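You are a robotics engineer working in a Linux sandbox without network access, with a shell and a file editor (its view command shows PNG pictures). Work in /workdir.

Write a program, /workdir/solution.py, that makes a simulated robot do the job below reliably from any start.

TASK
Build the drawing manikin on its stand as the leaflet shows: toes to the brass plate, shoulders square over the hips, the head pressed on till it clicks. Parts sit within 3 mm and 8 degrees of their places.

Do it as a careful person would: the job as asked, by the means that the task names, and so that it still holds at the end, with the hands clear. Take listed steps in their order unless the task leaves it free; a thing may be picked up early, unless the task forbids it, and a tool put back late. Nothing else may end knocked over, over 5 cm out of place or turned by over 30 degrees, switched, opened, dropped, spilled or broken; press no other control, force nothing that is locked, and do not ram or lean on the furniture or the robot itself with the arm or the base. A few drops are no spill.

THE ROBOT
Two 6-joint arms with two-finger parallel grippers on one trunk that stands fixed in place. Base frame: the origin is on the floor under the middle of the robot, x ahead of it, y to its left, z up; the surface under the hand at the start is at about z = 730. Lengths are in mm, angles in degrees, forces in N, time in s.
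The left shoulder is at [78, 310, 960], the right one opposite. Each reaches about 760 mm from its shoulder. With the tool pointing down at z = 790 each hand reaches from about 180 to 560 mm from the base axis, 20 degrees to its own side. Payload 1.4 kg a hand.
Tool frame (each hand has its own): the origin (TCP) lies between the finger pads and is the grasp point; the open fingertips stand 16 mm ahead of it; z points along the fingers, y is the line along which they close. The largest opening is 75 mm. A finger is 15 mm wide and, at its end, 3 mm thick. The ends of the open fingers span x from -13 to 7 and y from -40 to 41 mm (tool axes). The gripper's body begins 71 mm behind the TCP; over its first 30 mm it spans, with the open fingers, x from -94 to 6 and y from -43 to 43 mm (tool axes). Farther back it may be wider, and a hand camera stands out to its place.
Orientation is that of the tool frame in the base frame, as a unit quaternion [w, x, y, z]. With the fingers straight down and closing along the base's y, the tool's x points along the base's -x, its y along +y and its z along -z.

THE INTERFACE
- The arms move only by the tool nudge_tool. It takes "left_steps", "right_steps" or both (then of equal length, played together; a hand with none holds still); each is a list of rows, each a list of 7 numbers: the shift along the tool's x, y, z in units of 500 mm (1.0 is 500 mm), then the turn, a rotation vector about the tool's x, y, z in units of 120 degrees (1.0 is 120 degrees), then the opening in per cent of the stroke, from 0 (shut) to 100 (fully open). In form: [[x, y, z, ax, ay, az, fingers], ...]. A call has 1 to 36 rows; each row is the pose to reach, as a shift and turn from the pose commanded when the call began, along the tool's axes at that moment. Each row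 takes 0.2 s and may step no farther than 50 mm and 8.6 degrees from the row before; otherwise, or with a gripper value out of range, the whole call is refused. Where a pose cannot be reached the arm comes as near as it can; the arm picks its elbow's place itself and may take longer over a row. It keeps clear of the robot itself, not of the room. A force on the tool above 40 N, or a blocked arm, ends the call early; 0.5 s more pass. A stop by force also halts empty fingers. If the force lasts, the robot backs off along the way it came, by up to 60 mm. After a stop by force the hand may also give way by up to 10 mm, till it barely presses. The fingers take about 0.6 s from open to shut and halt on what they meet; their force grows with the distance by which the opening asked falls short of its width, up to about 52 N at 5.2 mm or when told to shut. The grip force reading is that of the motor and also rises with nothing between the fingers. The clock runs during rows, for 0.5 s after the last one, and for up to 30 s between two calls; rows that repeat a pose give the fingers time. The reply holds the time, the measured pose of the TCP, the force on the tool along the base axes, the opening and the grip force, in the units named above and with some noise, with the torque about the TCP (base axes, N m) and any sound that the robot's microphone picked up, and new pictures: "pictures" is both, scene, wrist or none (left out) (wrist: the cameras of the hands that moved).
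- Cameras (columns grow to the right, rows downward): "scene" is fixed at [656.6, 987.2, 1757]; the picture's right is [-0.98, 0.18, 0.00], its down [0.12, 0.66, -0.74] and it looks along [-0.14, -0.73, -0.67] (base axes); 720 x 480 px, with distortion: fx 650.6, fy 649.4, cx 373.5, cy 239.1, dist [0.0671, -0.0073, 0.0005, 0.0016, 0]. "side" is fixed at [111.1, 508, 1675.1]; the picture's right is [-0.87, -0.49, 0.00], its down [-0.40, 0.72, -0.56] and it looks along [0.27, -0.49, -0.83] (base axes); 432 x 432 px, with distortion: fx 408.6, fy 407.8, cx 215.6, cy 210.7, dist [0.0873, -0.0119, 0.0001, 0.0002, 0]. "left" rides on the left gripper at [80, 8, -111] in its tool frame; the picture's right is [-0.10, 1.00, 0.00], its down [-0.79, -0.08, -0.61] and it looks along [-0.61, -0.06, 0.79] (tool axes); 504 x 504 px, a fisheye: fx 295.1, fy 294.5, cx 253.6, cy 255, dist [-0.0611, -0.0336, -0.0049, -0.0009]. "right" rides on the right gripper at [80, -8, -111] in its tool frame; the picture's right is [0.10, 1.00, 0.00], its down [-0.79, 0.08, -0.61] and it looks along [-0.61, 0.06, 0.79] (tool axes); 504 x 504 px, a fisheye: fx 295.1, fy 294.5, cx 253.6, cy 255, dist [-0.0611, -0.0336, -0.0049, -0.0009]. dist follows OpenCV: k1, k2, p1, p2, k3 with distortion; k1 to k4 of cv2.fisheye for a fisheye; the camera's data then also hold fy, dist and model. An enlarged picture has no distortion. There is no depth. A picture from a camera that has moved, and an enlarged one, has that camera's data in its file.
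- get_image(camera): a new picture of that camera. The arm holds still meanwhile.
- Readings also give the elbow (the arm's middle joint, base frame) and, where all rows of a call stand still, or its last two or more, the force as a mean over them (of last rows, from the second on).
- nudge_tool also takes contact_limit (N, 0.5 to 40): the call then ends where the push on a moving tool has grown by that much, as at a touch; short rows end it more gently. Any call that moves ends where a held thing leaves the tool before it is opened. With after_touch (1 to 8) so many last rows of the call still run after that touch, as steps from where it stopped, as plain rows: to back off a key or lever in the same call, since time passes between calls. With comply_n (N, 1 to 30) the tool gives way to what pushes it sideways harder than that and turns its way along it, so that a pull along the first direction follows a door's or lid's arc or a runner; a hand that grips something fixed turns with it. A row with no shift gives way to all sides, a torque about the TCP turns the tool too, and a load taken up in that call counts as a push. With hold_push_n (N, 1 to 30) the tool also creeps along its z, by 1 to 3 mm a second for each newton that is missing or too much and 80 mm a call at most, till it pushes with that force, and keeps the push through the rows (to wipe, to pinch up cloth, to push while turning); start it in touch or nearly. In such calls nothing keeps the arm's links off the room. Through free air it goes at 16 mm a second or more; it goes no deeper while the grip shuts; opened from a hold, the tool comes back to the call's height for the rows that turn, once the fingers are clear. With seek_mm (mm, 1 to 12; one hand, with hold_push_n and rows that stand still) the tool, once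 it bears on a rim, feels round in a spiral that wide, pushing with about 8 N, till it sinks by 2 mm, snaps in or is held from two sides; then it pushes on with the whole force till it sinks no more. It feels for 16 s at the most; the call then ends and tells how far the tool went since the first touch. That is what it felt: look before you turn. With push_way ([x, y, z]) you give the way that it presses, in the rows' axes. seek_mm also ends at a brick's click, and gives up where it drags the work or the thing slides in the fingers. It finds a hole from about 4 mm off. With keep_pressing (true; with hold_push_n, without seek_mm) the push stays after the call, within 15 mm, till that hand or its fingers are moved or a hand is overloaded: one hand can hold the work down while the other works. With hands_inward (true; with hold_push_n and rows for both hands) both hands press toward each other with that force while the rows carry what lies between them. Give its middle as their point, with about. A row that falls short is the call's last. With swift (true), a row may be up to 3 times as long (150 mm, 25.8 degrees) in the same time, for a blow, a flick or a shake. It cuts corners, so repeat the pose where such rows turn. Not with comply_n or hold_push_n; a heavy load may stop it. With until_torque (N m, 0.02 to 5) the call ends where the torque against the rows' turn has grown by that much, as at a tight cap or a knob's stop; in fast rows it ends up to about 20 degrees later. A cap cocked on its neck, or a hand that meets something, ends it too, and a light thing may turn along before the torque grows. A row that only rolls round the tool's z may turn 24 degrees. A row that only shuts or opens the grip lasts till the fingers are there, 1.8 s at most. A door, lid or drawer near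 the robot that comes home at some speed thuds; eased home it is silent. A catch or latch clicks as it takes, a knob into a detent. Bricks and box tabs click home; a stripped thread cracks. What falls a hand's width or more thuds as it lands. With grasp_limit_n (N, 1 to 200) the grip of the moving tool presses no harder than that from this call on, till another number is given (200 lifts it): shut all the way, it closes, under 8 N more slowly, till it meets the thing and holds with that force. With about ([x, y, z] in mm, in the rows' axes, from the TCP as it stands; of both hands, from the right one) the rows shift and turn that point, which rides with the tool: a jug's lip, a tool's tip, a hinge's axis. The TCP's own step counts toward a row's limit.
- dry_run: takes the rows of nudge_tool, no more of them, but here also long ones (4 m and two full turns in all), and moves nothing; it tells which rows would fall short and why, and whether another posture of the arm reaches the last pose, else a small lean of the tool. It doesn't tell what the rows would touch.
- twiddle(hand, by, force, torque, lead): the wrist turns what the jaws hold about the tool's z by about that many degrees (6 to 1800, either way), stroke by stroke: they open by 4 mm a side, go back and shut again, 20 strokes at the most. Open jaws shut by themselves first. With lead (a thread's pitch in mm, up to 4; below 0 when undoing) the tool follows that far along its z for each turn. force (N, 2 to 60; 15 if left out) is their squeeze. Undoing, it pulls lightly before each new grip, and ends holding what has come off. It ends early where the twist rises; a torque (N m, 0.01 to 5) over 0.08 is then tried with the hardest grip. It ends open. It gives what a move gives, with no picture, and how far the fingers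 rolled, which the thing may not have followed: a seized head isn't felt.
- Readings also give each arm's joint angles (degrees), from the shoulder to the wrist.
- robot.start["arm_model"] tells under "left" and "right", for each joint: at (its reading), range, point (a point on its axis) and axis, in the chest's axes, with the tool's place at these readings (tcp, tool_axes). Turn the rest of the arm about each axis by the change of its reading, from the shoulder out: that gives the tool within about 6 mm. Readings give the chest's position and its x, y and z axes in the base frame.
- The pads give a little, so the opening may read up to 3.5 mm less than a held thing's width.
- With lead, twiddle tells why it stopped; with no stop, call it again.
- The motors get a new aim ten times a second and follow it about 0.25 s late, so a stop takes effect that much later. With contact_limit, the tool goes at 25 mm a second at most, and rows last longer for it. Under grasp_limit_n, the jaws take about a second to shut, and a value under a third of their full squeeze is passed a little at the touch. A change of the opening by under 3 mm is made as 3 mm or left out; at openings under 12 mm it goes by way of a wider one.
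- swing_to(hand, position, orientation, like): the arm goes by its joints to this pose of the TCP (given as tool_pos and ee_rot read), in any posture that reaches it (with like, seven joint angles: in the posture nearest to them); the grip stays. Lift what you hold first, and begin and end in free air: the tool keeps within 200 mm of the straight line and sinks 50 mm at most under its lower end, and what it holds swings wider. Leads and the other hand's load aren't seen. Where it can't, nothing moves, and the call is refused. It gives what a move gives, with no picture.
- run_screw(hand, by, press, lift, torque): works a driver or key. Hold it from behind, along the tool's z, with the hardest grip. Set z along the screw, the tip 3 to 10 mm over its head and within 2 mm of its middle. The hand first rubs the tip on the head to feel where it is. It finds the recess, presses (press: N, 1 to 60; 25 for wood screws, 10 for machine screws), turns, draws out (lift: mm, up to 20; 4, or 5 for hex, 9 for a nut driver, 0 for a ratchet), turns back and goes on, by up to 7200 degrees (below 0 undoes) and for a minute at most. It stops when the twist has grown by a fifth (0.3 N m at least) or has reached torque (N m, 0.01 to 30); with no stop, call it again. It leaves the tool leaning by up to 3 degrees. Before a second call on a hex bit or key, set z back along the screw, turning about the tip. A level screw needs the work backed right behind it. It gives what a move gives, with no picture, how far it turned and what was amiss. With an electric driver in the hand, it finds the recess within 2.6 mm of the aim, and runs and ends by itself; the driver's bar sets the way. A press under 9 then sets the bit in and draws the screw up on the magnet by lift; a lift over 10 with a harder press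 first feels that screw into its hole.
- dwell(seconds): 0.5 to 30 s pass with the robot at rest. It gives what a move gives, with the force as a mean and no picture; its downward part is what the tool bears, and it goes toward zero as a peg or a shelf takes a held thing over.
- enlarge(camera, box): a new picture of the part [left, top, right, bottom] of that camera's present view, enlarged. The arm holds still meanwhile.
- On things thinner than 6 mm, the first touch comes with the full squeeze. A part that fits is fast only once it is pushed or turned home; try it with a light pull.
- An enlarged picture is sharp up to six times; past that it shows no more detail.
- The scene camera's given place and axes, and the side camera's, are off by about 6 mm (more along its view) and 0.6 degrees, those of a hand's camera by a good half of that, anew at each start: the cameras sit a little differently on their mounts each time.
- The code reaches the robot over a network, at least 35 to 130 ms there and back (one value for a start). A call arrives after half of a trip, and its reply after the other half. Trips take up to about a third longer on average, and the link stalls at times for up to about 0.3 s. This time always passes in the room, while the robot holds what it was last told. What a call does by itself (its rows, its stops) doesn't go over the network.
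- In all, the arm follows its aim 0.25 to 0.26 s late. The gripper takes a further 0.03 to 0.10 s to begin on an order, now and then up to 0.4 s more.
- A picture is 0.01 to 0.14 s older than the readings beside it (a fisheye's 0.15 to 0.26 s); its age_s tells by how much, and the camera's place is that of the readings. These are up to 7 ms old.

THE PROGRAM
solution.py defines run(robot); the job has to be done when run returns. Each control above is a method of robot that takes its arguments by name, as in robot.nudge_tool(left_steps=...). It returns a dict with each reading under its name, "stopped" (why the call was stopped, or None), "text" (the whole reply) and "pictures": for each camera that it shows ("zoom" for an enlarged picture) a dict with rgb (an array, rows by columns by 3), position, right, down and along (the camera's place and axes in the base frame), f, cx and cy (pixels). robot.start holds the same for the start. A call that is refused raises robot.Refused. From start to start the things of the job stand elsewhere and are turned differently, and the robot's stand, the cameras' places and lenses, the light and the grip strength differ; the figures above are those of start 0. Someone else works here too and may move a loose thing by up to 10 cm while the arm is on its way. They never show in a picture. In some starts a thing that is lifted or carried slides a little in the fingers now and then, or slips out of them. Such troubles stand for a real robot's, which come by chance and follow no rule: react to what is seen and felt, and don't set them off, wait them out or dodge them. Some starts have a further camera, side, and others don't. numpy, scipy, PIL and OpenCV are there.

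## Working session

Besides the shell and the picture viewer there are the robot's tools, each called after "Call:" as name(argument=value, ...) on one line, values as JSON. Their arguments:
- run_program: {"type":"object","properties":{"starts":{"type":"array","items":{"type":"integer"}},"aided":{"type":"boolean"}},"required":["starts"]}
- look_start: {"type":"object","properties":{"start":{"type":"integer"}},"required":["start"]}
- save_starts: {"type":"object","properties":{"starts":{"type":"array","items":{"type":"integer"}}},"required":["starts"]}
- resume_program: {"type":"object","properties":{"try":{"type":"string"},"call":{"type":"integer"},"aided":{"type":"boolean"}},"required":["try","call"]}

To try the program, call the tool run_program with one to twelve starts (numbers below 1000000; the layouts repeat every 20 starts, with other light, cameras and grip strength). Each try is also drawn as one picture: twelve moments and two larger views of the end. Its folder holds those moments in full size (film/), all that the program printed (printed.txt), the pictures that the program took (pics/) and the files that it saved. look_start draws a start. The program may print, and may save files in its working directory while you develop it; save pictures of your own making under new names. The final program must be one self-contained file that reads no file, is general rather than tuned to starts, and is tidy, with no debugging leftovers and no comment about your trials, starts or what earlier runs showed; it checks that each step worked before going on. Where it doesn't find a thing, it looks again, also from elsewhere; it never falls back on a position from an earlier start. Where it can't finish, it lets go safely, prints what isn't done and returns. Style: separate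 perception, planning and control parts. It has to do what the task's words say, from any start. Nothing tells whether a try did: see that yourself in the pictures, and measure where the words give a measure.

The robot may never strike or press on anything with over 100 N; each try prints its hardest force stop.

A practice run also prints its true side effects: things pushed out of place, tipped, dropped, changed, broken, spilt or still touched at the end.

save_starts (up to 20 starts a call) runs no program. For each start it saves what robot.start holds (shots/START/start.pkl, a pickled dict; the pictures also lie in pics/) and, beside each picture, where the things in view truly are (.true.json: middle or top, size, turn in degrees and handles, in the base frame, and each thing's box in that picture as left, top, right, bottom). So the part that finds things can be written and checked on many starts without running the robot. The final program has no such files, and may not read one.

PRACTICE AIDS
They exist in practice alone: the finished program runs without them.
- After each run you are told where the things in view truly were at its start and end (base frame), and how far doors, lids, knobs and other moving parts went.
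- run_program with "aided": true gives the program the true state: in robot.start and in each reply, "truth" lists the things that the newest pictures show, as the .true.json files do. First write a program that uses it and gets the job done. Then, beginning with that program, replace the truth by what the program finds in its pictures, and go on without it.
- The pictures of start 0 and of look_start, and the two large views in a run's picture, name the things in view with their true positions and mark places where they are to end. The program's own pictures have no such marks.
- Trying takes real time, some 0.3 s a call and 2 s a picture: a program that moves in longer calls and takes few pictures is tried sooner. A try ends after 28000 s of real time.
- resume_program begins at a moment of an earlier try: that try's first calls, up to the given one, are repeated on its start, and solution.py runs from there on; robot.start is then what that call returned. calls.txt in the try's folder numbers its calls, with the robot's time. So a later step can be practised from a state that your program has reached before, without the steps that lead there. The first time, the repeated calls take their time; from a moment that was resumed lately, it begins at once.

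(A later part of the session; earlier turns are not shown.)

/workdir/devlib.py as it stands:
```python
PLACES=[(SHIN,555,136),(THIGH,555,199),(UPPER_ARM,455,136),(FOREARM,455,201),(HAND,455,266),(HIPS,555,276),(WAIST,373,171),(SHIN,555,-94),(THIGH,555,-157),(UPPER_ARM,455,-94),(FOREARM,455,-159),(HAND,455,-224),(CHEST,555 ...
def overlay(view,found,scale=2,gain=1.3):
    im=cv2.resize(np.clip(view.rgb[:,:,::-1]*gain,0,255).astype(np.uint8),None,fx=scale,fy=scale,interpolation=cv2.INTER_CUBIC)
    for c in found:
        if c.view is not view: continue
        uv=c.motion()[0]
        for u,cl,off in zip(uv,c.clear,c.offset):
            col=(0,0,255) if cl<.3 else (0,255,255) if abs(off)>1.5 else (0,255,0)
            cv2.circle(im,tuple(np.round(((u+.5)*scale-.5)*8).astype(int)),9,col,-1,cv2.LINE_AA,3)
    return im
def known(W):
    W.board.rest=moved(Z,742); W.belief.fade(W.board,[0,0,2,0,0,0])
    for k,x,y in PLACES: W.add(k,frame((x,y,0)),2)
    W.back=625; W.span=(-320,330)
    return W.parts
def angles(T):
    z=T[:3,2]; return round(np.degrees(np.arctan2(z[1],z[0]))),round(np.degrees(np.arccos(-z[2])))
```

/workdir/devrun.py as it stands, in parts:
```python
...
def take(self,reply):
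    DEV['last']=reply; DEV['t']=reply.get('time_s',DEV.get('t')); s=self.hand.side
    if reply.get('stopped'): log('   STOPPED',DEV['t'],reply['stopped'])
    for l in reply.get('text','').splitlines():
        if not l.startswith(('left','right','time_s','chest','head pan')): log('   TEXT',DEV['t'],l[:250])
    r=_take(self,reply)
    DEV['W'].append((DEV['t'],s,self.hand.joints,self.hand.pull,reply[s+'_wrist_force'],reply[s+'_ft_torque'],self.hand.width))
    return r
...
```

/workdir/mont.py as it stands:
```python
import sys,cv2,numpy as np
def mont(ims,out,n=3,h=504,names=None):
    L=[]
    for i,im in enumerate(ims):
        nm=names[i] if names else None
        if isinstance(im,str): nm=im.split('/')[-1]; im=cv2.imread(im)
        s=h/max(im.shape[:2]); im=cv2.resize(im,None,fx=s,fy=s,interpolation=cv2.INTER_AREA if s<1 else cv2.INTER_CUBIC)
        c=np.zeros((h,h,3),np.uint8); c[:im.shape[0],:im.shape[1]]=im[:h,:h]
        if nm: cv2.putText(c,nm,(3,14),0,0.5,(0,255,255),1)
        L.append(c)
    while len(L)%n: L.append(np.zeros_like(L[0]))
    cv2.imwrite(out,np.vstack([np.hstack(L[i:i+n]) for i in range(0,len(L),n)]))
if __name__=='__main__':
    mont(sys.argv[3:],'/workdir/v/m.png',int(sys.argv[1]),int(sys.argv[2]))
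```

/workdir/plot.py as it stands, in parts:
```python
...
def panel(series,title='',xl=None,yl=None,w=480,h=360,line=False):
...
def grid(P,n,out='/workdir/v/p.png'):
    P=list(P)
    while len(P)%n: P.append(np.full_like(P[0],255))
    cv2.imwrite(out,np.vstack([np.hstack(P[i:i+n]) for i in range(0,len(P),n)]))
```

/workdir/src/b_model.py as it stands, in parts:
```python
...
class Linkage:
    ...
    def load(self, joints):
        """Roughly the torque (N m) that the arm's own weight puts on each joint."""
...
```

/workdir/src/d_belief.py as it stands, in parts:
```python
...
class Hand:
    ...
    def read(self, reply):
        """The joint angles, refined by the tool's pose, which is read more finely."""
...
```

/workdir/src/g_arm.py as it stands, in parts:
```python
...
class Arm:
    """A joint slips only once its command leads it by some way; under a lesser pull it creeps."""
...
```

```bash
cd /workdir; for s in 1 2 3 4 5 6; do echo "== $s"; grep -hE "=====" runs/015_start$s/log.txt | tail -1 | cut -c1-200; grep -hE "TEXT|STOPPED" runs/015_start$s/log.txt | cut -c1-160 | head -5; done; sed -n '/===== hips/,$p' runs/015_start2/log.txt | grep -vE "^      fit" | cut -c1-215 | head -90
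```

```text
== 1
  fill t=1193.9 c=368 ===== hips real 776 cpu 47 {'nudge_tool': (273, 659), 'get_image': (18, 14), 'enlarge': (77, 52)} None
== 2
  fill t=2650.3 c=718 ===== head real 2028 cpu 72 {'nudge_tool': (568, 1841), 'get_image': (24, 19), 'enlarge': (126, 87)} None
   TEXT 2620.5 heard: snap
   STOPPED 2624.3 stopped in row 5 (left hand): the arm was blocked; the commanded pose is now the measured one
   TEXT 2624.3 stops so far: 1
   TEXT 2624.3 stopped in row 5 (left hand): the arm was blocked; the commanded pose is now the measured one
   STOPPED 2627.0 stopped in row 8 (left hand): the arm was blocked; the commanded pose is now the measured one
== 3
  fill t=1746.3 c=501 ===== waist real 1140 cpu 58 {'nudge_tool': (385, 996), 'get_image': (20, 16), 'enlarge': (96, 62)} None
== 4
  fill t=1404.7 c=410 ===== hips real 968 cpu 47 {'nudge_tool': (311, 844), 'get_image': (18, 15), 'enlarge': (81, 56)} None
== 5
  fill t=1529.9 c=445 ===== waist real 923 cpu 55 {'nudge_tool': (337, 790), 'get_image': (20, 16), 'enlarge': (88, 58)} None
== 6
  fill t=2058.2 c=523 ===== hips real 1299 cpu 50 {'nudge_tool': (424, 1170), 'get_image': (18, 15), 'enlarge': (81, 56)} None
  fill t=1729.6 c=470 ===== hips real 1097 cpu 49 {'nudge_tool': (371, 970), 'get_image': (18, 15), 'enlarge': (81, 55)} None
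  creep t=1753.7 c=480 0.13
  take_hold t=1757.4 c=482 left width 30.6 32 38.3
  pick t=1759.9 c=484 (-45, 50) inhand [ 0.76  0.04  0.16  0.27 -0.88  0.  ] m 0.76 ([374.0, 172.0, 788.0], -90.0, 1)
  bring t=1769.8 c=487 (-60, 50) 0.7 [ 26.  28.  66.  38.  64. -24.] watch (30, 51)
  measure_at t=1770.7 c=490 waist [ 6.82 -5.2  57.19 -0.14 -1.2  -0.12] m 1.0 own [ 0.25 -0.59 -0.28  0.14  0.49  0.  ] ([527.0, 16.0, 1031.0], -106.0, 2)
  measure_at t=1774.2 c=494 waist [-2.06 -1.51 35.49  0.36  0.07 -0.74] m 0.95 own [ 0.38 -0.72 -0.38  0.42  0.43  0.  ] ([518.0, 19.0, 1009.0], -106.0, 0)
  creep t=1876.6 c=513 0.13
  measure_at t=1877.5 c=516 waist [ 0.08 -0.35 35.43  0.54 -0.16 -0.44] m 0.93 own [ 0.46 -0.81 -0.43  0.62  0.35  0.  ] ([520.0, 20.0, 1009.0], -106.0, 1)
  creep t=1942.5 c=528 0.18
  measure_at t=1943.3 c=531 waist [ 0.02  0.   31.03  0.94  0.22 -0.49] m 0.96 own [ 0.48 -0.83 -0.42  0.74  0.27  0.  ] ([520.0, 21.0, 1004.0], -106.0, 0)
  measure_at t=1946.7 c=534 waist [ 0.11  0.05 -0.11  0.77  0.05 -0.13] m 0.85 own [ 0.15  0.04 -0.23  1.4   0.52  0.  ] ([521.0, 20.0, 974.0], -105.0, 1)
  measure_at t=1949.3 c=537 waist [ 0.03  0.22 -0.02  1.85  0.07  0.  ] m 0.83 own [ 0.03  0.22 -0.02  1.85  0.07  0.  ] ([520.0, 21.0, 973.0], -105.0, 0)
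  let_go t=1949.3 c=537 IDEAL waist [('hips', [-0.2, 0.1, 0.3, -0.1, -0.2, 0.1]), ('waist', [-0.3, 0.4, 0.3, 1.8, -0.1, 0.1])]
  fill t=1960.3 c=540 ===== waist real 1244 cpu 59 {'nudge_tool': (424, 1094), 'get_image': (20, 16), 'enlarge': (96, 66)} None
  creep t=2020.4 c=556 0.16
  take_hold t=2024.7 c=558 right width 41.1 40 38.3
  pick t=2027.3 c=560 (82, 60) inhand [ 0.01  0.33  0.08 -0.05  0.68 -0.43] m 0.73 ([553.0, -264.0, 822.0], -90.0, 0)
  bring t=2037.4 c=563 (82, 60) 2.2 [ 24.  38.  49.  48.  42. -39.] watch (-15, 62)
  measure_at t=2038.3 c=566 chest [-5.94 -2.36 26.05 -1.67  0.57  0.09] m 0.97 own [-0.4   0.26 -0.12 -0.2   0.26  0.08] ([515.0, 19.0, 1050.0], -89.0, 2)
  measure_at t=2041.5 c=570 chest [-2.09  0.52 16.87 -0.42  0.42 -0.08] m 0.96 own [-0.39  0.05 -0.25 -0.32  0.27  0.08] ([519.0, 21.0, 1042.0], -89.0, 0)
  creep t=2195.9 c=594 17.3
  measure_at t=2196.7 c=597 chest [-0.46  0.01  0.28 -0.48  0.93 -2.09] m 0.9 own [-0.19  0.22 -0.23  0.37 -0.1  -1.2 ] ([521.0, 20.0, 1025.0], -91.0, 1)
  measure_at t=2198.9 c=600 chest [-0.22  0.27  0.28  0.35 -0.39 -1.32] m 0.93 own [-0.12  0.03 -0.29  0.44 -0.12 -1.31] ([519.0, 21.0, 1025.0], -89.0, 1)
  measure_at t=2201.1 c=603 chest [ 0.    0.14  0.13 -0.18  0.37 -0.82] m 0.94 own [ 0.    0.14  0.13 -0.18  0.37 -0.82] ([520.0, 21.0, 1025.0], -89.0, 0)
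  let_go t=2201.1 c=603 IDEAL chest [('hips', [0.3, 0.4, 0.3, 0.1, 0.4, 1.3]), ('chest', [0.6, 0.4, 0.5, -0.1, 0.7, 0.4])]
  fill t=2212.9 c=606 ===== chest real 1477 cpu 64 {'nudge_tool': (475, 1311), 'get_image': (22, 18), 'enlarge': (109, 75)} None
  creep t=2277.8 c=623 0.21
  take_hold t=2282.2 c=625 left width 28.5 32 37.1
  pick t=2284.7 c=627 (-75, 50) inhand [-0.07  0.04 -0.02 -0.09  0.77  0.  ] m 0.68 ([373.0, -129.0, 801.0], 180.0, 1)
  bring t=2297.0 c=630 (-30, 50) 2.0 [33. 31. 44. 53. 92.  2.] watch (59, 50)
  measure_at t=2297.8 c=633 head [ 1.86 -4.95 36.41 -0.2  -0.41 -0.49] m 0.98 own [-0.14 -0.04 -0.04 -0.56 -0.97  0.  ] ([522.0, 16.0, 1112.0], -135.0, 0)
  measure_at t=2301.4 c=637 head [-0.73  0.93 12.9   0.55  0.7   0.14] m 0.96 own [-0.25  0.17  0.04 -0.38 -1.06  0.  ] ([519.0, 22.0, 1089.0], -135.0, 1)
  creep t=2456.6 c=662 3.11
  measure_at t=2457.4 c=665 head [ 0.31  0.37 13.31  0.28 -0.11  0.67] m 0.97 own [-0.11  0.26  0.06 -0.22 -1.19  0.  ] ([520.0, 21.0, 1089.0], -135.0, 0)
  creep t=2609.3 c=692 0.65
  measure_at t=2610.1 c=695 head [ 0.08 -0.12 11.42 -0.48 -1.12  0.54] m 0.97 own [-0.07  0.16  0.12 -0.46 -1.29  0.  ] ([520.0, 21.0, 1087.0], -135.0, 1)
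  measure_at t=2612.4 c=698 head [ 4.72 -2.78  9.28 -2.22 -4.09 -0.73] m 0.95 own [ 2.71 -1.72 -0.26 -0.52 -1.17  0.  ] ([526.0, 17.0, 1086.0], -136.0, 3)
  measure_at t=2615.0 c=701 head [ 0.14 -0.26  9.85 -1.82 -4.27 -0.14] m 0.97 own [ 0.28 -0.04  0.17 -0.46 -1.49  0.  ] ([525.0, 17.0, 1086.0], -136.0, 3)
  press t=2617.2 c=702 [-0.14  0.07 -4.  ] [2.4, -0.5, 6.0] [-0.02, -0.03, -0.01] [ 516.48   19.69 1087.79] [-0.08  1.5   1.09  4.1  -0.17  0.08]
  press t=2618.9 c=703 [-0.29  0.13 -7.99] [3.1, -1.4, 9.5] [-0.03, 0.02, -0.03] [ 513.03   21.55 1083.04] [-0.08  2.94  2.12  7.1  -0.05  0.06]
   TEXT 2620.5 heard: snap
  press t=2620.5 c=704 [ -0.43   0.2  -11.99] [1.3, -0.2, 12.4] [-0.02, 0.03, -0.02] [ 507.91   20.99 1076.45] [-0.14  4.41  2.84 11.1  -0.2   0.05]
  press t=2622.2 c=705 [ -0.57   0.26 -15.99] [2.4, -1.8, 16.7] [-0.05, -0.06, 0.0] [ 508.12   22.78 1074.27] [ 0.12  5.81  4.3  15.32 -0.17  0.13]
   STOPPED 2624.3 stopped in row 5 (left hand): the arm was blocked; the commanded pose is now the measured one
   TEXT 2624.3 stops so far: 1
   TEXT 2624.3 stopped in row 5 (left hand): the arm was blocked; the commanded pose is now the measured one
  press t=2624.3 c=706 [ -0.72   0.33 -19.98] [1.1, -0.5, 3.3] [0.07, 0.1, 0.01] [ 509.92   22.25 1077.5 ] [0. 0. 0. 0. 0. 0.]
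   STOPPED 2627.0 stopped in row 8 (left hand): the arm was blocked; the commanded pose is now the measured one
   TEXT 2627.0 stops so far: 2
   TEXT 2627.0 stopped in row 8 (left hand): the arm was blocked; the commanded pose is now the measured one
  press t=2627.0 c=707 [ -0.86   0.39 -23.98] [0.3, 0.3, 3.3] [0.08, 0.1, 0.06] [ 508.42   22.83 1076.06] [0. 0. 0. 0. 0. 0.]
   STOPPED 2630.0 stopped in row 11 (left hand): the arm was blocked; the commanded pose is now the measured one
   TEXT 2630.0 stops so far: 3
   TEXT 2630.0 stopped in row 11 (left hand): the arm was blocked; the commanded pose is now the measured one
  press t=2630.0 c=708 [ -1.     0.46 -27.98] [-0.2, 0.7, 1.3] [0.07, 0.04, 0.01] [ 502.7    26.39 1067.27] [0. 0. 0. 0. 0. 0.]
   STOPPED 2632.7 stopped in row 11 (left hand): the arm was blocked (hand on something outside); the commanded pose is now the measured one
   TEXT 2632.7 stops so far: 4
   TEXT 2632.7 stopped in row 11 (left hand): the arm was blocked (hand on something outside); the commanded pose is now the measured one
  press t=2632.7 c=709 [ -1.15   0.52 -31.98] [1.6, -0.7, 2.8] [0.07, 0.05, 0.03] [ 497.7    28.89 1058.41] [0. 0. 0. 0. 0. 0.]
   STOPPED 2635.3 stopped in row 10 (left hand): the arm was blocked (hand on something outside); the commanded pose is now the measured one
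   TEXT 2635.3 stops so far: 5
   TEXT 2635.3 stopped in row 10 (left hand): the arm was blocked (hand on something outside); the commanded pose is now the measured one
  press t=2635.3 c=710 [ -1.29   0.59 -35.97] [-0.9, -0.1, 2.8] [0.04, 0.07, 0.02] [ 497.98   28.78 1059.37] [0. 0. 0. 0. 0. 0.]
   TEXT 2636.9 stops so far: 5
  press t=2636.9 c=711 [0. 0. 0.] [0.4, -0.1, 3.1] [0.06, 0.04, 0.04] [ 498.57   28.35 1060.27] [-0.02  0.04  0.    0.22  0.01  0.  ]
   TEXT 2637.8 stops so far: 5
   TEXT 2639.4 stops so far: 5
  measure_at t=2639.4 c=715 head [ 0.22 -0.12  0.2   0.69 -0.2   0.  ] m 0.74 own [ 0.22 -0.12  0.2   0.69 -0.2   0.  ] ([520.0, 20.0, 1076.0], -136.0, 1)
  let_go t=2639.4 c=715 IDEAL head [('hips', [0.2, 0.4, 0.4, 0.2, 0.2, 0.9]), ('chest', [0.4, 0.3, 0.5, 0.1, -0.1, -0.5]), ('head', [0.6, 0.1, 0.7, 0.8, -0.3, -0.5])]
   TEXT 2642.8 stops so far: 5
   TEXT 2646.6 stops so far: 5
   TEXT 2650.3 stops so far: 5
  fill t=2650.3 c=718 ===== head real 2028 cpu 72 {'nudge_tool': (568, 1841), 'get_image': (24, 19), 'enlarge': (126, 87)} None
   TEXT 2653.6 stops so far: 5
   TEXT 2657.0 stops so far: 5
   TEXT 2660.1 stops so far: 5
   TEXT 2662.0 stops so far: 5
   TEXT 2662.8 stops so far: 5
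   TEXT 2669.8 stops so far: 5
   TEXT 2676.4 stops so far: 5
   TEXT 2683.1 stops so far: 5
   TEXT 2689.7 stops so far: 5
   TEXT 2696.4 stops so far: 5
   TEXT 2703.0 stops so far: 5
   TEXT 2709.7 stops so far: 5
   TEXT 2716.3 stops so far: 5
   TEXT 2723.0 stops so far: 5
   TEXT 2729.6 stops so far: 5
   TEXT 2736.3 stops so far: 5
```

```bash
cd /workdir && sed -i "s/'chest','head pan')/'chest','head pan','stops so')/" devrun.py; sed -n '/===== head/,$p' runs/015_start2/log.txt | grep -vE "stops so|^ *File|^    [a-z~^]" | cut -c1-215 | head -50; echo; sed -n '/===== waist/,$p' runs/015_start3/log.txt | grep -vE "stops so|^ *File|^    [a-z~^]" | cut -c1-215 | head -22; echo;  sed -n '/===== hips/,$p' runs/015_start6/log.txt | grep -vE "stops so|^ *File|^    [a-z~^]" | cut -c1-215 | head -12
```

```text
  fill t=2650.3 c=718 ===== head real 2028 cpu 72 {'nudge_tool': (568, 1841), 'get_image': (24, 19), 'enlarge': (126, 87)} None
      fit 102 t=2657.0 shin:0.97 upper arm:0.97 forearm:1.00 hand:0.98 shin:1.00 upper arm:1.00 forearm:0.90 hand:0.84 stand:0.82 f:1.00 f:0.97
      fit 103 t=2657.0 shin:0.88 upper arm:0.93 stand:0.81
      fit 104 t=2662.8 upper arm:0.78 stand:1.00
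  creep t=2816.9 c=750 12.38
  take_hold t=2821.4 c=752 left width 18.0 19 38.1
      fit 105 t=2823.8 shin:0.97 upper arm:0.59 stand:0.96
  pick t=2823.8 c=754 (-15, 50) inhand [ 0.62  0.17  0.06 -0.36 -0.71  0.  ] m 0.59 ([447.0, 140.0, 801.0], -91.0, 2)
      fit 106 t=2828.4 shin:0.69 thigh:0.75 hips:1.00 shin:0.25 thigh:1.00 chest:1.00 head:0.96 stand:0.95 f:0.92 f:0.93
  bring t=2834.4 c=757 (-46, 52) 1.3 [ 12.  11. 101.  -1.  47.   7.] watch (44, 50)
      fit 107 t=2835.2 upper arm:0.59 hips:0.60 waist:0.95 chest:0.92 head:1.00
  measure_at t=2835.2 c=760 right upper arm [-1.04  9.01 17.68  1.7   2.53  0.29] m 0.59 own [-1.17  1.58 -0.58  0.48  0.32  0.  ] ([521.0, 96.0, 1081.0], -124.0, 28)
      fit 108 t=2838.6 upper arm:0.87 hips:0.97 waist:0.95 chest:0.90 head:0.98
  measure_at t=2838.6 c=764 right upper arm [-0.92  9.18 14.37  2.3  -1.42 -0.25] m 0.87 own [-0.57  1.2  -0.    0.61  0.17  0.  ] ([524.0, 89.0, 1079.0], -125.0, 28)
      fit 109 t=2841.6 upper arm:0.86 hips:0.96 waist:1.00 chest:0.92 head:0.98
  measure_at t=2841.6 c=768 right upper arm [-1.06  9.04 14.12 -0.75 -2.27  0.46] m 0.86 own [-0.53  0.98 -0.06  0.42  0.14  0.  ] ([530.0, 85.0, 1081.0], -126.0, 29)
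      fit 110 t=2845.1 upper arm:0.84 hips:0.93 waist:1.00 chest:0.89 head:0.83
  measure_at t=2845.1 c=772 right upper arm [-1.19  9.06 14.44  0.47 -1.48  1.47] m 0.84 own [-0.57  0.94  0.05  0.25  0.13  0.  ] ([535.0, 81.0, 1082.0], -126.0, 28)
      fit 111 t=2848.1 upper arm:0.89 hips:1.00 waist:0.80 chest:0.92 head:1.00
  measure_at t=2848.1 c=776 right upper arm [-1.12  8.93 14.25 -1.07 -1.05  2.32] m 0.89 own [-0.43  0.73 -0.06  0.09 -0.01  0.  ] ([539.0, 76.0, 1084.0], -128.0, 28)
      fit 112 t=2851.3 upper arm:0.85 hips:1.00 waist:1.00 chest:0.91 head:0.99
  measure_at t=2851.3 c=780 right upper arm [-1.04  8.78 14.5  -0.34 -1.61  2.59] m 0.85 own [-0.21  0.38 -0.03 -0.17 -0.1   0.  ] ([542.0, 70.0, 1085.0], -131.0, 26)
      fit 113 t=2854.5 upper arm:0.89 hips:1.00 waist:1.00 chest:0.90 head:0.97
  measure_at t=2854.5 c=784 right upper arm [-1.03  8.72 14.54  0.14 -2.2   3.68] m 0.89 own [-0.06  0.24 -0.07 -0.13 -0.22  0.  ] ([545.0, 65.0, 1087.0], -134.0, 25)
      fit 114 t=2858.0 upper arm:0.90 hips:0.95 waist:1.00 chest:0.88 head:0.97
  measure_at t=2858.0 c=788 right upper arm [-1.37  8.35 14.46 -0.6  -1.48  4.81] m 0.9 own [-0.29  0.04 -0.07 -0.4   0.07  0.  ] ([547.0, 60.0, 1088.0], -138.0, 24)
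      fit 115 t=2861.7 upper arm:0.87 hips:0.96 waist:1.00 chest:0.86 head:0.95
  measure_at t=2861.7 c=792 right upper arm [-1.23  8.49 14.53 -0.19 -0.99  4.21] m 0.87 own [-0.31  0.16 -0.11 -0.11  0.06  0.  ] ([548.0, 54.0, 1089.0], -143.0, 23)
  !fill Trouble the right upper arm does not go onto its pin
Traceback (most recent call last):
<run_path>.Trouble: the right upper arm does not go onto its pin


  fill t=1746.3 c=501 ===== waist real 1140 cpu 58 {'nudge_tool': (385, 996), 'get_image': (20, 16), 'enlarge': (96, 62)} None
      fit 80 t=1753.6 upper arm:0.40 hips:0.70 waist:0.45 shin:0.99 thigh:1.00 upper arm:0.70 forearm:0.84 hand:0.93 chest:0.84 head:0.92 stand:0.49 f:0.93 f:0.89
      fit 81 t=1753.6 shin:0.40 upper arm:0.65 hand:0.35 shin:0.98 upper arm:0.98 forearm:0.50 chest:0.70 stand:0.74
      fit 82 t=1759.9 thigh:0.35 upper arm:0.58 hips:0.96 shin:1.00 thigh:0.97 upper arm:1.00 chest:0.61 stand:0.66
  creep t=1839.9 c=523 0.16
  take_hold t=1844.3 c=525 right width 41.0 40 35.8
      fit 83 t=1846.7 upper arm:0.85 hand:0.25 hips:0.70 waist:0.45 shin:0.99 thigh:0.40 upper arm:0.96 chest:0.71 stand:0.65
  pick t=1846.7 c=527 (82, 60) inhand [ 0.08 -0.01  0.26 -0.3   0.05 -0.02] m 0.71 ([556.0, -265.0, 823.0], -90.0, 0)
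      fit 84 t=1850.7 shin:0.50 thigh:1.00 hips:0.93 waist:0.70 shin:0.65 thigh:1.00 stand:0.35 f:0.97 f:0.93
  bring t=1856.1 c=530 (82, 60) 4.7 [ 23.  44.  37.  58.  41. -39.] watch (-15, 62)
      fit 85 t=1857.8 thigh:1.00 upper arm:0.96 forearm:0.96 hand:1.00 hips:0.97 waist:0.88 thigh:0.97 chest:0.92
  measure_at t=1857.8 c=534 chest [-0.89 -2.78 35.98 -0.29 -1.83 -6.4 ] m 0.92 own [ 0.52 -1.85  0.08  0.22 -0.83 -6.83] ([517.0, 18.0, 1061.0], -95.0, 2)
  !fill Trouble the right hand cannot reach
Traceback (most recent call last):
<run_path>.Trouble: the right hand cannot reach


  fill t=2058.2 c=523 ===== hips real 1299 cpu 50 {'nudge_tool': (424, 1170), 'get_image': (18, 15), 'enlarge': (81, 56)} None
      fit 69 t=2067.8 shin:0.89 thigh:0.80 upper arm:0.88 forearm:0.94 hand:1.00 waist:1.00 shin:0.96 thigh:0.70 upper arm:0.70 forearm:0.60 hand:0.65 head:1.00 stand:0.43 f:0.96 f:0.89
      fit 70 t=2067.8 upper arm:0.95 waist:0.99
      fit 71 t=2073.6 shin:0.69 waist:0.44 stand:0.47
      fit 72 t=2073.6 shin:0.68 waist:0.46 stand:0.47
  !pick Astray the waist is not where it was
  !fill Astray the waist is not where it was
Traceback (most recent call last):
```

View /workdir/runs/015_start2/film.png

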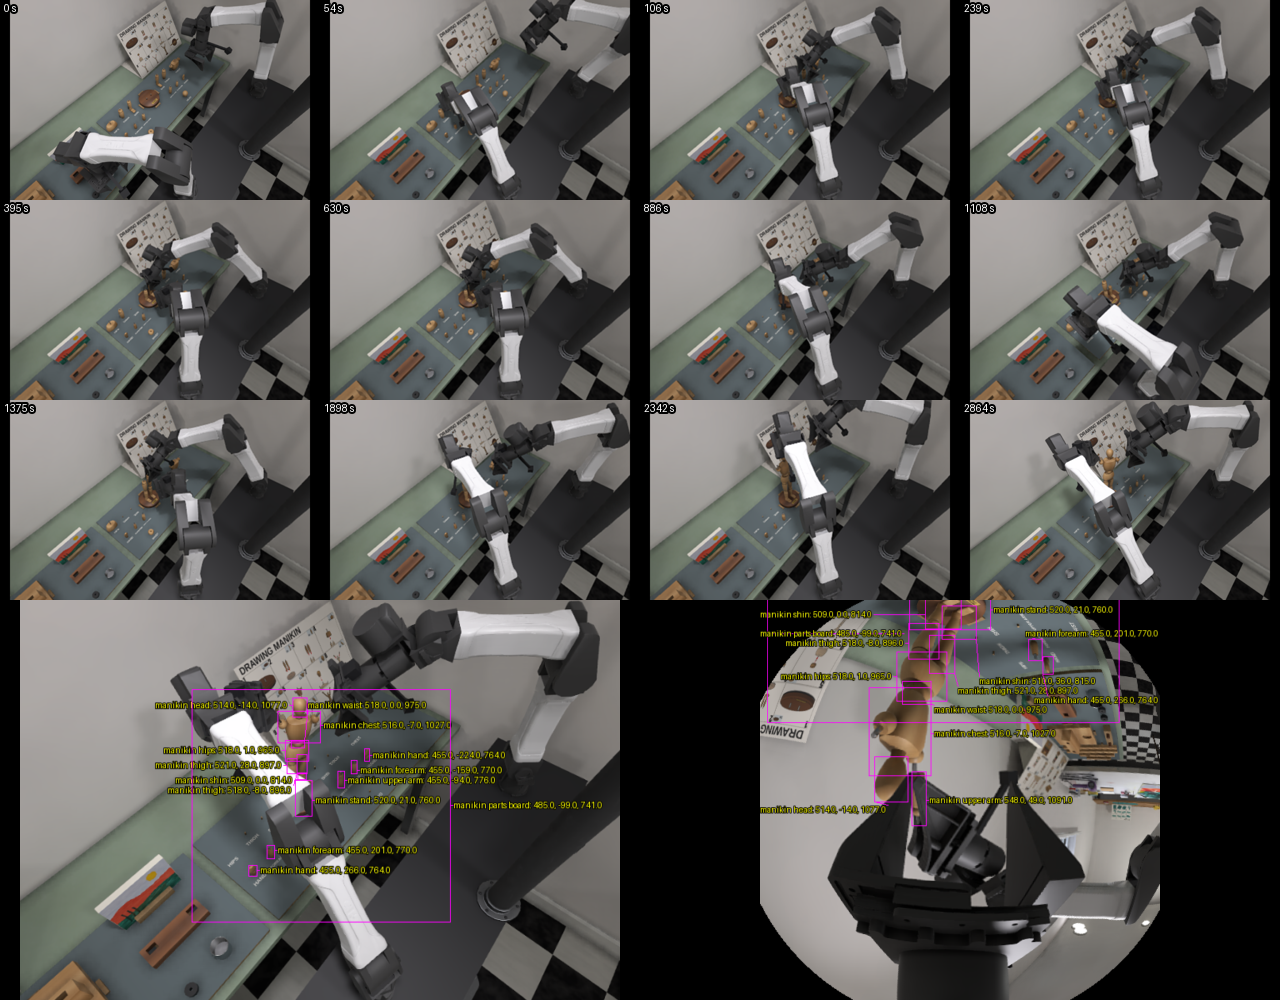

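```bash
cd /workdir && python3 - <<'E'
import pickle,numpy as np
np.set_printoptions(precision=2,suppress=True,linewidth=200)
W,L=pickle.load(open('runs/015_start2/W.pkl','rb'))
for a,b in((2038,2110),(2298,2380),(2456,2500)):
    last=None
    for t,s,j,p,f,tq,w in W:
        if a<t<b:
            print(round(t,1),s[0],j,'pull',p,'d',(j-last) if last is not None else '',f); last=j
    print()
E
```

```text
2038.3 r [ 24.38  37.7   49.99  48.57  42.4  -38.52] pull [-0.19 -0.07 -1.16 -0.07 -0.   -0.03] d  [6.4, 1.2, 1.7]
2040.7 r [ 24.01  36.69  54.7   43.29  41.57 -37.19] pull [-0.33  0.38 -1.22  0.56 -0.34 -0.41] d [-0.38 -1.01  4.71 -5.28 -0.84  1.33] [-0.2, 0.4, -1.3]
2041.5 r [ 24.02  36.75  54.64  43.35  41.57 -37.24] pull [-0.21 -0.05  0.06 -0.06 -0.    0.05] d [ 0.01  0.06 -0.07  0.06  0.   -0.05] [1.0, 0.5, -0.4]
2048.7 r [ 24.    36.79  54.69  43.21  41.57 -37.18] pull [-0.18  0.83 -0.6  -0.38  0.03 -0.14] d [-0.02  0.05  0.05 -0.14  0.    0.06] [-4.5, -1.2, -3.0]
2055.4 r [ 23.97  36.85  55.01  43.23  41.58 -37.16] pull [-0.19  0.5  -0.87 -0.46  0.03 -0.09] d [-0.03  0.06  0.32  0.02  0.    0.02] [3.2, 1.7, 1.6]
2062.0 r [ 24.05  36.91  55.39  43.21  41.6  -37.16] pull [-0.13  0.78 -0.92 -0.49  0.01 -0.07] d [ 0.08  0.06  0.38 -0.01  0.02 -0.  ] [2.8, 0.9, 2.7]
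2068.7 r [ 24.04  36.94  55.51  43.12  41.6  -37.17] pull [-0.1   0.91 -0.66 -0.44  0.03 -0.07] d [-0.    0.03  0.12 -0.09  0.   -0.01] [1.8, 0.8, 1.8]
2075.3 r [ 24.08  36.97  56.14  42.5   41.6  -37.17] pull [-0.13  0.92 -1.16  0.08  0.02 -0.08] d [ 0.04  0.02  0.62 -0.62  0.    0.  ] [-4.6, -2.5, -2.4]
2082.0 r [ 24.01  37.06  56.07  42.48  41.61 -37.16] pull [-0.09  0.81 -0.49 -0.5   0.03 -0.09] d [-0.07  0.09 -0.07 -0.01  0.    0.01] [-2.4, 0.1, -0.2]
2088.6 r [ 24.    37.1   56.08  42.48  41.59 -37.19] pull [-0.09  0.82 -0.56 -0.49  0.04 -0.05] d [-0.    0.04  0.01 -0.01 -0.01 -0.03] [-2.1, -0.3, -0.5]
2095.3 r [ 23.95  37.11  56.09  42.52  41.57 -37.21] pull [-0.04  0.84 -0.56 -0.55  0.05 -0.06] d [-0.06  0.01  0.01  0.05 -0.02 -0.02] [-4.1, -0.7, -0.9]
2101.9 r [ 23.95  37.16  56.05  42.54  41.6  -37.19] pull [-0.03  0.82 -0.51 -0.52  0.   -0.1 ] d [ 0.    0.05 -0.04  0.01  0.03  0.02] [-2.8, -0.8, -0.2]
2108.6 r [ 23.95  37.25  56.    42.51  41.58 -37.21] pull [-0.    0.78 -0.51 -0.47  0.04 -0.05] d [ 0.    0.09 -0.05 -0.03 -0.02 -0.03] [-2.9, -0.2, -1.4]

2300.6 l [32.28 27.19 54.44 47.   92.3   2.43] pull [-0.23  0.27 -0.96  0.53  0.19  0.01] d  [0.6, -0.1, 0.1]
2301.4 l [32.24 27.25 54.84 47.05 92.31  2.4 ] pull [-0.17 -0.06 -0.38 -0.04 -0.01  0.02] d [-0.03  0.06  0.39  0.05  0.01 -0.02] [4.7, -4.1, 3.7]
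2308.6 l [32.24 27.21 55.22 46.51 92.29  2.5 ] pull [ 0.12  0.74 -0.93  0.04  0.02 -0.09] d [ 0.   -0.04  0.39 -0.54 -0.02  0.1 ] [2.1, -2.1, 2.3]
2315.3 l [32.25 27.2  55.23 46.6  92.41  2.47] pull [ 0.11 -1.09 -0.31 -0.03 -0.12  0.04] d [ 0.01 -0.01  0.01  0.09  0.12 -0.04] [5.3, -4.2, 3.5]
2321.9 l [32.32 27.11 55.35 46.57 92.39  2.5 ] pull [ 0.15  0.1  -0.66 -0.3   0.   -0.02] d [ 0.07 -0.09  0.12 -0.03 -0.02  0.04] [2.7, -1.2, 2.2]
2328.6 l [32.32 27.12 55.43 46.43 92.26  2.48] pull [ 0.    0.42 -0.63 -0.3   0.12  0.02] d [ 0.    0.01  0.08 -0.14 -0.13 -0.02] [-1.4, 0.7, -1.8]
2335.2 l [32.25 27.07 55.42 46.43 92.29  2.4 ] pull [-0.17 -0.06 -0.54 -0.31 -0.01  0.06] d [-0.07 -0.04 -0.01 -0.    0.03 -0.08] [1.6, -1.7, 0.8]
2341.9 l [32.3  27.08 55.43 46.43 92.4   2.49] pull [ 0.02 -0.02 -0.57 -0.33 -0.11 -0.07] d [ 0.04  0.01  0.02 -0.    0.11  0.09] [3.1, -1.8, 2.2]
2348.5 l [32.3  27.06 55.48 46.38 92.42  2.5 ] pull [-0.01  0.01 -0.59 -0.29 -0.03 -0.01] d [ 0.   -0.02  0.04 -0.04  0.03  0.01] [1.5, -1.1, 0.4]
2355.2 l [32.3  27.04 55.53 46.33 92.38  2.47] pull [ 0.03 -0.06 -0.6  -0.26  0.04  0.03] d [ 0.   -0.02  0.05 -0.05 -0.05 -0.02] [2.5, -0.2, 1.6]
2361.8 l [32.3  27.04 55.5  46.33 92.43  2.5 ] pull [-0.05 -0.19 -0.52 -0.29 -0.05 -0.02] d [ 0.   -0.   -0.03 -0.    0.05  0.02] [0.1, 0.8, -0.5]
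2368.5 l [32.35 27.03 55.44 46.33 92.4   2.49] pull [-0.   -0.38 -0.5  -0.25  0.02  0.01] d [ 0.06 -0.01 -0.05  0.01 -0.03 -0.  ] [1.2, 0.1, -0.1]
2375.1 l [32.32 27.01 55.43 46.35 92.4   2.52] pull [-0.23 -0.65 -0.53 -0.2   0.02 -0.04] d [-0.03 -0.02 -0.02  0.02  0.    0.02] [1.1, -1.7, 1.0]

2456.6 l [32.25 26.62 56.19 45.63 92.3   2.49] pull [-0.12  0.02 -0.05  0.03  0.08  0.01] d  [-1.2, -0.3, -1.3]
2457.4 l [32.28 26.63 56.14 45.68 92.38  2.5 ] pull [-0.23 -0.01  0.05 -0.05 -0.08 -0.01] d [ 0.03  0.01 -0.05  0.05  0.08  0.01] [2.1, -3.0, 1.8]
2464.2 l [32.36 26.62 56.54 45.44 92.38  2.51] pull [ 0.26  1.11  0.13  0.3  -0.02  0.01] d [ 0.07 -0.01  0.4  -0.24 -0.    0.01] [3.1, -1.1, 4.9]
2466.8 l [32.35 26.65 56.61 45.41 92.41  2.51] pull [-0.32  0.45  0.38  0.18 -0.01 -0.02] d [-0.01  0.03  0.07 -0.03  0.03 -0.  ] [-1.7, 0.3, 1.2]
2470.9 l [32.35 26.65 56.44 45.55 92.4   2.51] pull [-0.06 -1.09  0.06  0.05  0.02 -0.01] d [ 0.   -0.01 -0.17  0.13 -0.01  0.  ] [4.7, -2.6, 3.1]
2476.2 l [32.35 26.6  56.7  45.22 92.4   2.54] pull [-0.08  1.15 -0.13  0.14  0.   -0.03] d [ 0.   -0.05  0.26 -0.32  0.    0.03] [0.6, -0.9, 2.5]
2482.8 l [32.35 26.64 56.55 45.36 92.41  2.53] pull [-0.04 -1.14  0.61  0.38 -0.   -0.  ] d [ 0.    0.04 -0.15  0.14  0.01 -0.01] [2.1, -0.8, 1.5]
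2489.4 l [32.35 26.51 56.92 45.01 92.42  2.52] pull [-0.04 -0.69  0.19  0.85 -0.    0.01] d [ 0.   -0.13  0.37 -0.36  0.01 -0.01] [7.2, -4.3, 6.3]
2496.1 l [32.35 26.46 56.95 45.06 92.39  2.5 ] pull [ 0.01 -1.05  0.35  0.42  0.02  0.02] d [ 0.   -0.05  0.03  0.05 -0.02 -0.03] [3.3, -2.4, 0.8]
```

```bash
cd /workdir && cat plot.py | head -20; cat > t6.py <<'E'
exec(open('dev.py').read())
from plot import *
rows=[]
for d in sorted(glob.glob('runs/015_start*')):
    W,L=pickle.load(open(d+'/W.pkl','rb'))
    for t,side,j0,post,j1,lead,sp,lost,load in L:
        if lost or (d.endswith('2') and t>2615): continue
        seq=np.vstack([j0,post]); keep=np.r_[True,np.abs(np.diff(seq,axis=0)).max(1)>.02]; seq=seq[keep]
        if len(seq)<2: continue
        ch=seq[-1]-seq[-2]; tot=seq[-1]-seq[0]
        fr=1+Arm.LOAD_SHARE*(np.abs(load)/Arm.USUAL_LOAD-1)
        used=np.select([ch>.15,ch<-.15],lead)*fr
        rows.append((int(d[-1]),side=='left',t,sp,ch,tot,j1-seq[-1],used,load,j1))
pickle.dump(rows,open('land.pkl','wb'))
for j in (0,1,2,3,4,5):
  for sg in (1,-1):
    R=[r for r in rows if r[4][j]*sg>1.0]
    ld=np.array([abs(r[8][j]) for r in R]); thr=np.array([r[7][j]-r[6][j] for r in R]); err=np.array([r[6][j] for r in R])
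    q=np.quantile(ld,np.linspace(0,1,7)) if j in(1,2,3) else [ld.min(),ld.max()]
    print('J',j+1,sg,len(R),'err %.2f sd %.2f'%(err.mean(),err.std()),' | '.join('%.1f: %.2f±%.2f'%(ld[m].mean(),thr[m].mean(),thr[m].std()) for a,b in zip(q,q[1:]) for m in [(ld>=a)&(ld<=b)]))
print('J3 + at high load')
for r in rows:
    if r[4][2]>.5 and abs(r[8][2])>5.6: print(r[0],r[1],round(r[2]),r[3],'ch',r[4][1:4],'err',r[6][1:4],'used',r[7][1:4],'load',r[8][1:4],r[9][1:4].round())
E
OMP_NUM_THREADS=1 python3 t6.py
```

```text
import numpy as np, cv2
COL=[(200,0,0),(0,0,220),(0,150,0),(0,140,220),(180,0,180),(0,0,0),(160,160,0),(120,120,120)]
def panel(series,title='',xl=None,yl=None,w=480,h=360,line=False):
    im=np.full((h,w,3),255,np.uint8)
    X=np.concatenate([np.asarray(s[0],float) for s in series]);Y=np.concatenate([np.asarray(s[1],float) for s in series])
    xl=xl or (X.min(),X.max()+1e-9); yl=yl or (Y.min(),Y.max()+1e-9)
    fx=lambda x:int(40+(x-xl[0])/(xl[1]-xl[0])*(w-50)); fy=lambda y:int(h-20-(y-yl[0])/(yl[1]-yl[0])*(h-40))
    def ticks(l):
        st=10**np.floor(np.log10((l[1]-l[0])/4)); st*= 5 if (l[1]-l[0])/st>20 else 2 if (l[1]-l[0])/st>10 else 1
        return np.arange(np.ceil(l[0]/st),np.floor(l[1]/st)+1)*st
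    for t in ticks(xl): cv2.line(im,(fx(t),20),(fx(t),h-20),(225,)*3 if abs(t)>1e-9 else (150,)*3); cv2.putText(im,f'{t:g}',(fx(t)-10,h-5),0,.35,(0,0,0))
    for t in ticks(yl): cv2.line(im,(40,fy(t)),(w-10,fy(t)),(225,)*3 if abs(t)>1e-9 else (150,)*3); cv2.putText(im,f'{t:.3g}',(2,fy(t)+3),0,.35,(0,0,0))
    for i,s in enumerate(series):
        pts=[(fx(x),fy(y)) for x,y in zip(s[0],s[1]) if np.isfinite(x+y) and abs(x)<1e6 and abs(y)<1e6]
        for p in pts: cv2.circle(im,p,1 if line or len(pts)>500 else 2,COL[i%8],-1)
        if line:
            for a,b in zip(pts,pts[1:]): cv2.line(im,a,b,COL[i%8],1)
    cv2.putText(im,title,(45,14),0,.45,(0,0,0))
    return im
def grid(P,n,out='/workdir/v/p.png'):
J 1 1 129 err 0.12 sd 0.26 0.0: 0.27±0.25
J 1 -1 97 err -0.04 sd 0.29 0.0: -0.43±0.30
J 2 1 224 err -0.02 sd 0.29 3.9: 0.92±0.29 | 5.4: 1.17±0.20 | 6.6: 1.22±0.19 | 7.2: 1.39±0.17 | 7.6: 1.44±0.36 | 8.7: 1.51±0.36
J 2 -1 156 err -0.04 sd 0.31 3.3: -0.43±0.24 | 3.4: -0.81±0.10 | 3.4: -0.99±0.11 | 5.9: -1.68±0.33 | 7.1: -1.95±0.25 | 8.4: -2.17±0.30
J 3 1 225 err 0.08 sd 0.36 3.9: 0.76±0.31 | 4.6: 0.82±0.42 | 4.9: 0.98±0.30 | 4.9: 0.93±0.23 | 4.9: 0.76±0.37 | 5.1: 0.81±0.42
J 3 -1 141 err 0.05 sd 0.42 3.1: -1.33±0.24 | 3.9: -1.28±0.18 | 4.3: -1.68±0.60 | 4.6: -1.31±0.37 | 4.8: -1.37±0.37 | 5.1: -1.57±0.42
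J 4 1 146 err -0.10 sd 0.42 0.4: 1.54±0.57 | 0.7: 1.43±0.23 | 0.7: 1.43±0.19 | 0.8: 1.70±0.45 | 1.0: 1.55±0.24 | 1.0: 1.53±0.52
J 4 -1 279 err -0.00 sd 0.42 0.6: -1.43±0.37 | 0.7: -1.48±0.30 | 0.9: -1.65±0.47 | 1.0: -1.61±0.59 | 1.0: -1.74±0.40 | 1.1: -1.64±0.37
J 5 1 107 err -0.04 sd 0.22 0.1: 1.07±0.24
J 5 -1 99 err 0.09 sd 0.24 0.1: -1.18±0.24
J 6 1 118 err -0.00 sd 0.23 0.0: 0.87±0.24
J 6 -1 113 err 0.07 sd 0.30 0.0: -0.99±0.29
J3 + at high load
```

```bash
cd /workdir && cat > t7.py <<'E'
exec(open('dev.py').read())
from plot import *
rows=pickle.load(open('land.pkl','rb'))
P=[]
for j in (1,2,3):
  for name,fx in (('J3 angle',lambda r:r[9][2]),('log total ch',lambda r:np.log10(np.abs(r[5][j])+.05)),('spacing',lambda r:r[3]+np.random.rand())):
    S=[]
    for sg in (1,-1):
        R=[r for r in rows if r[4][j]*sg>.15]
        S.append(([fx(r) for r in R],[r[7][j]-r[6][j] for r in R]))
    P.append(panel(S,f'J{j+1} thr vs {name}',yl=(-3.5,3.5),w=440,h=320))
grid(P,3)
E
OMP_NUM_THREADS=1 python3 t7.py
```

```text
(no output)
```

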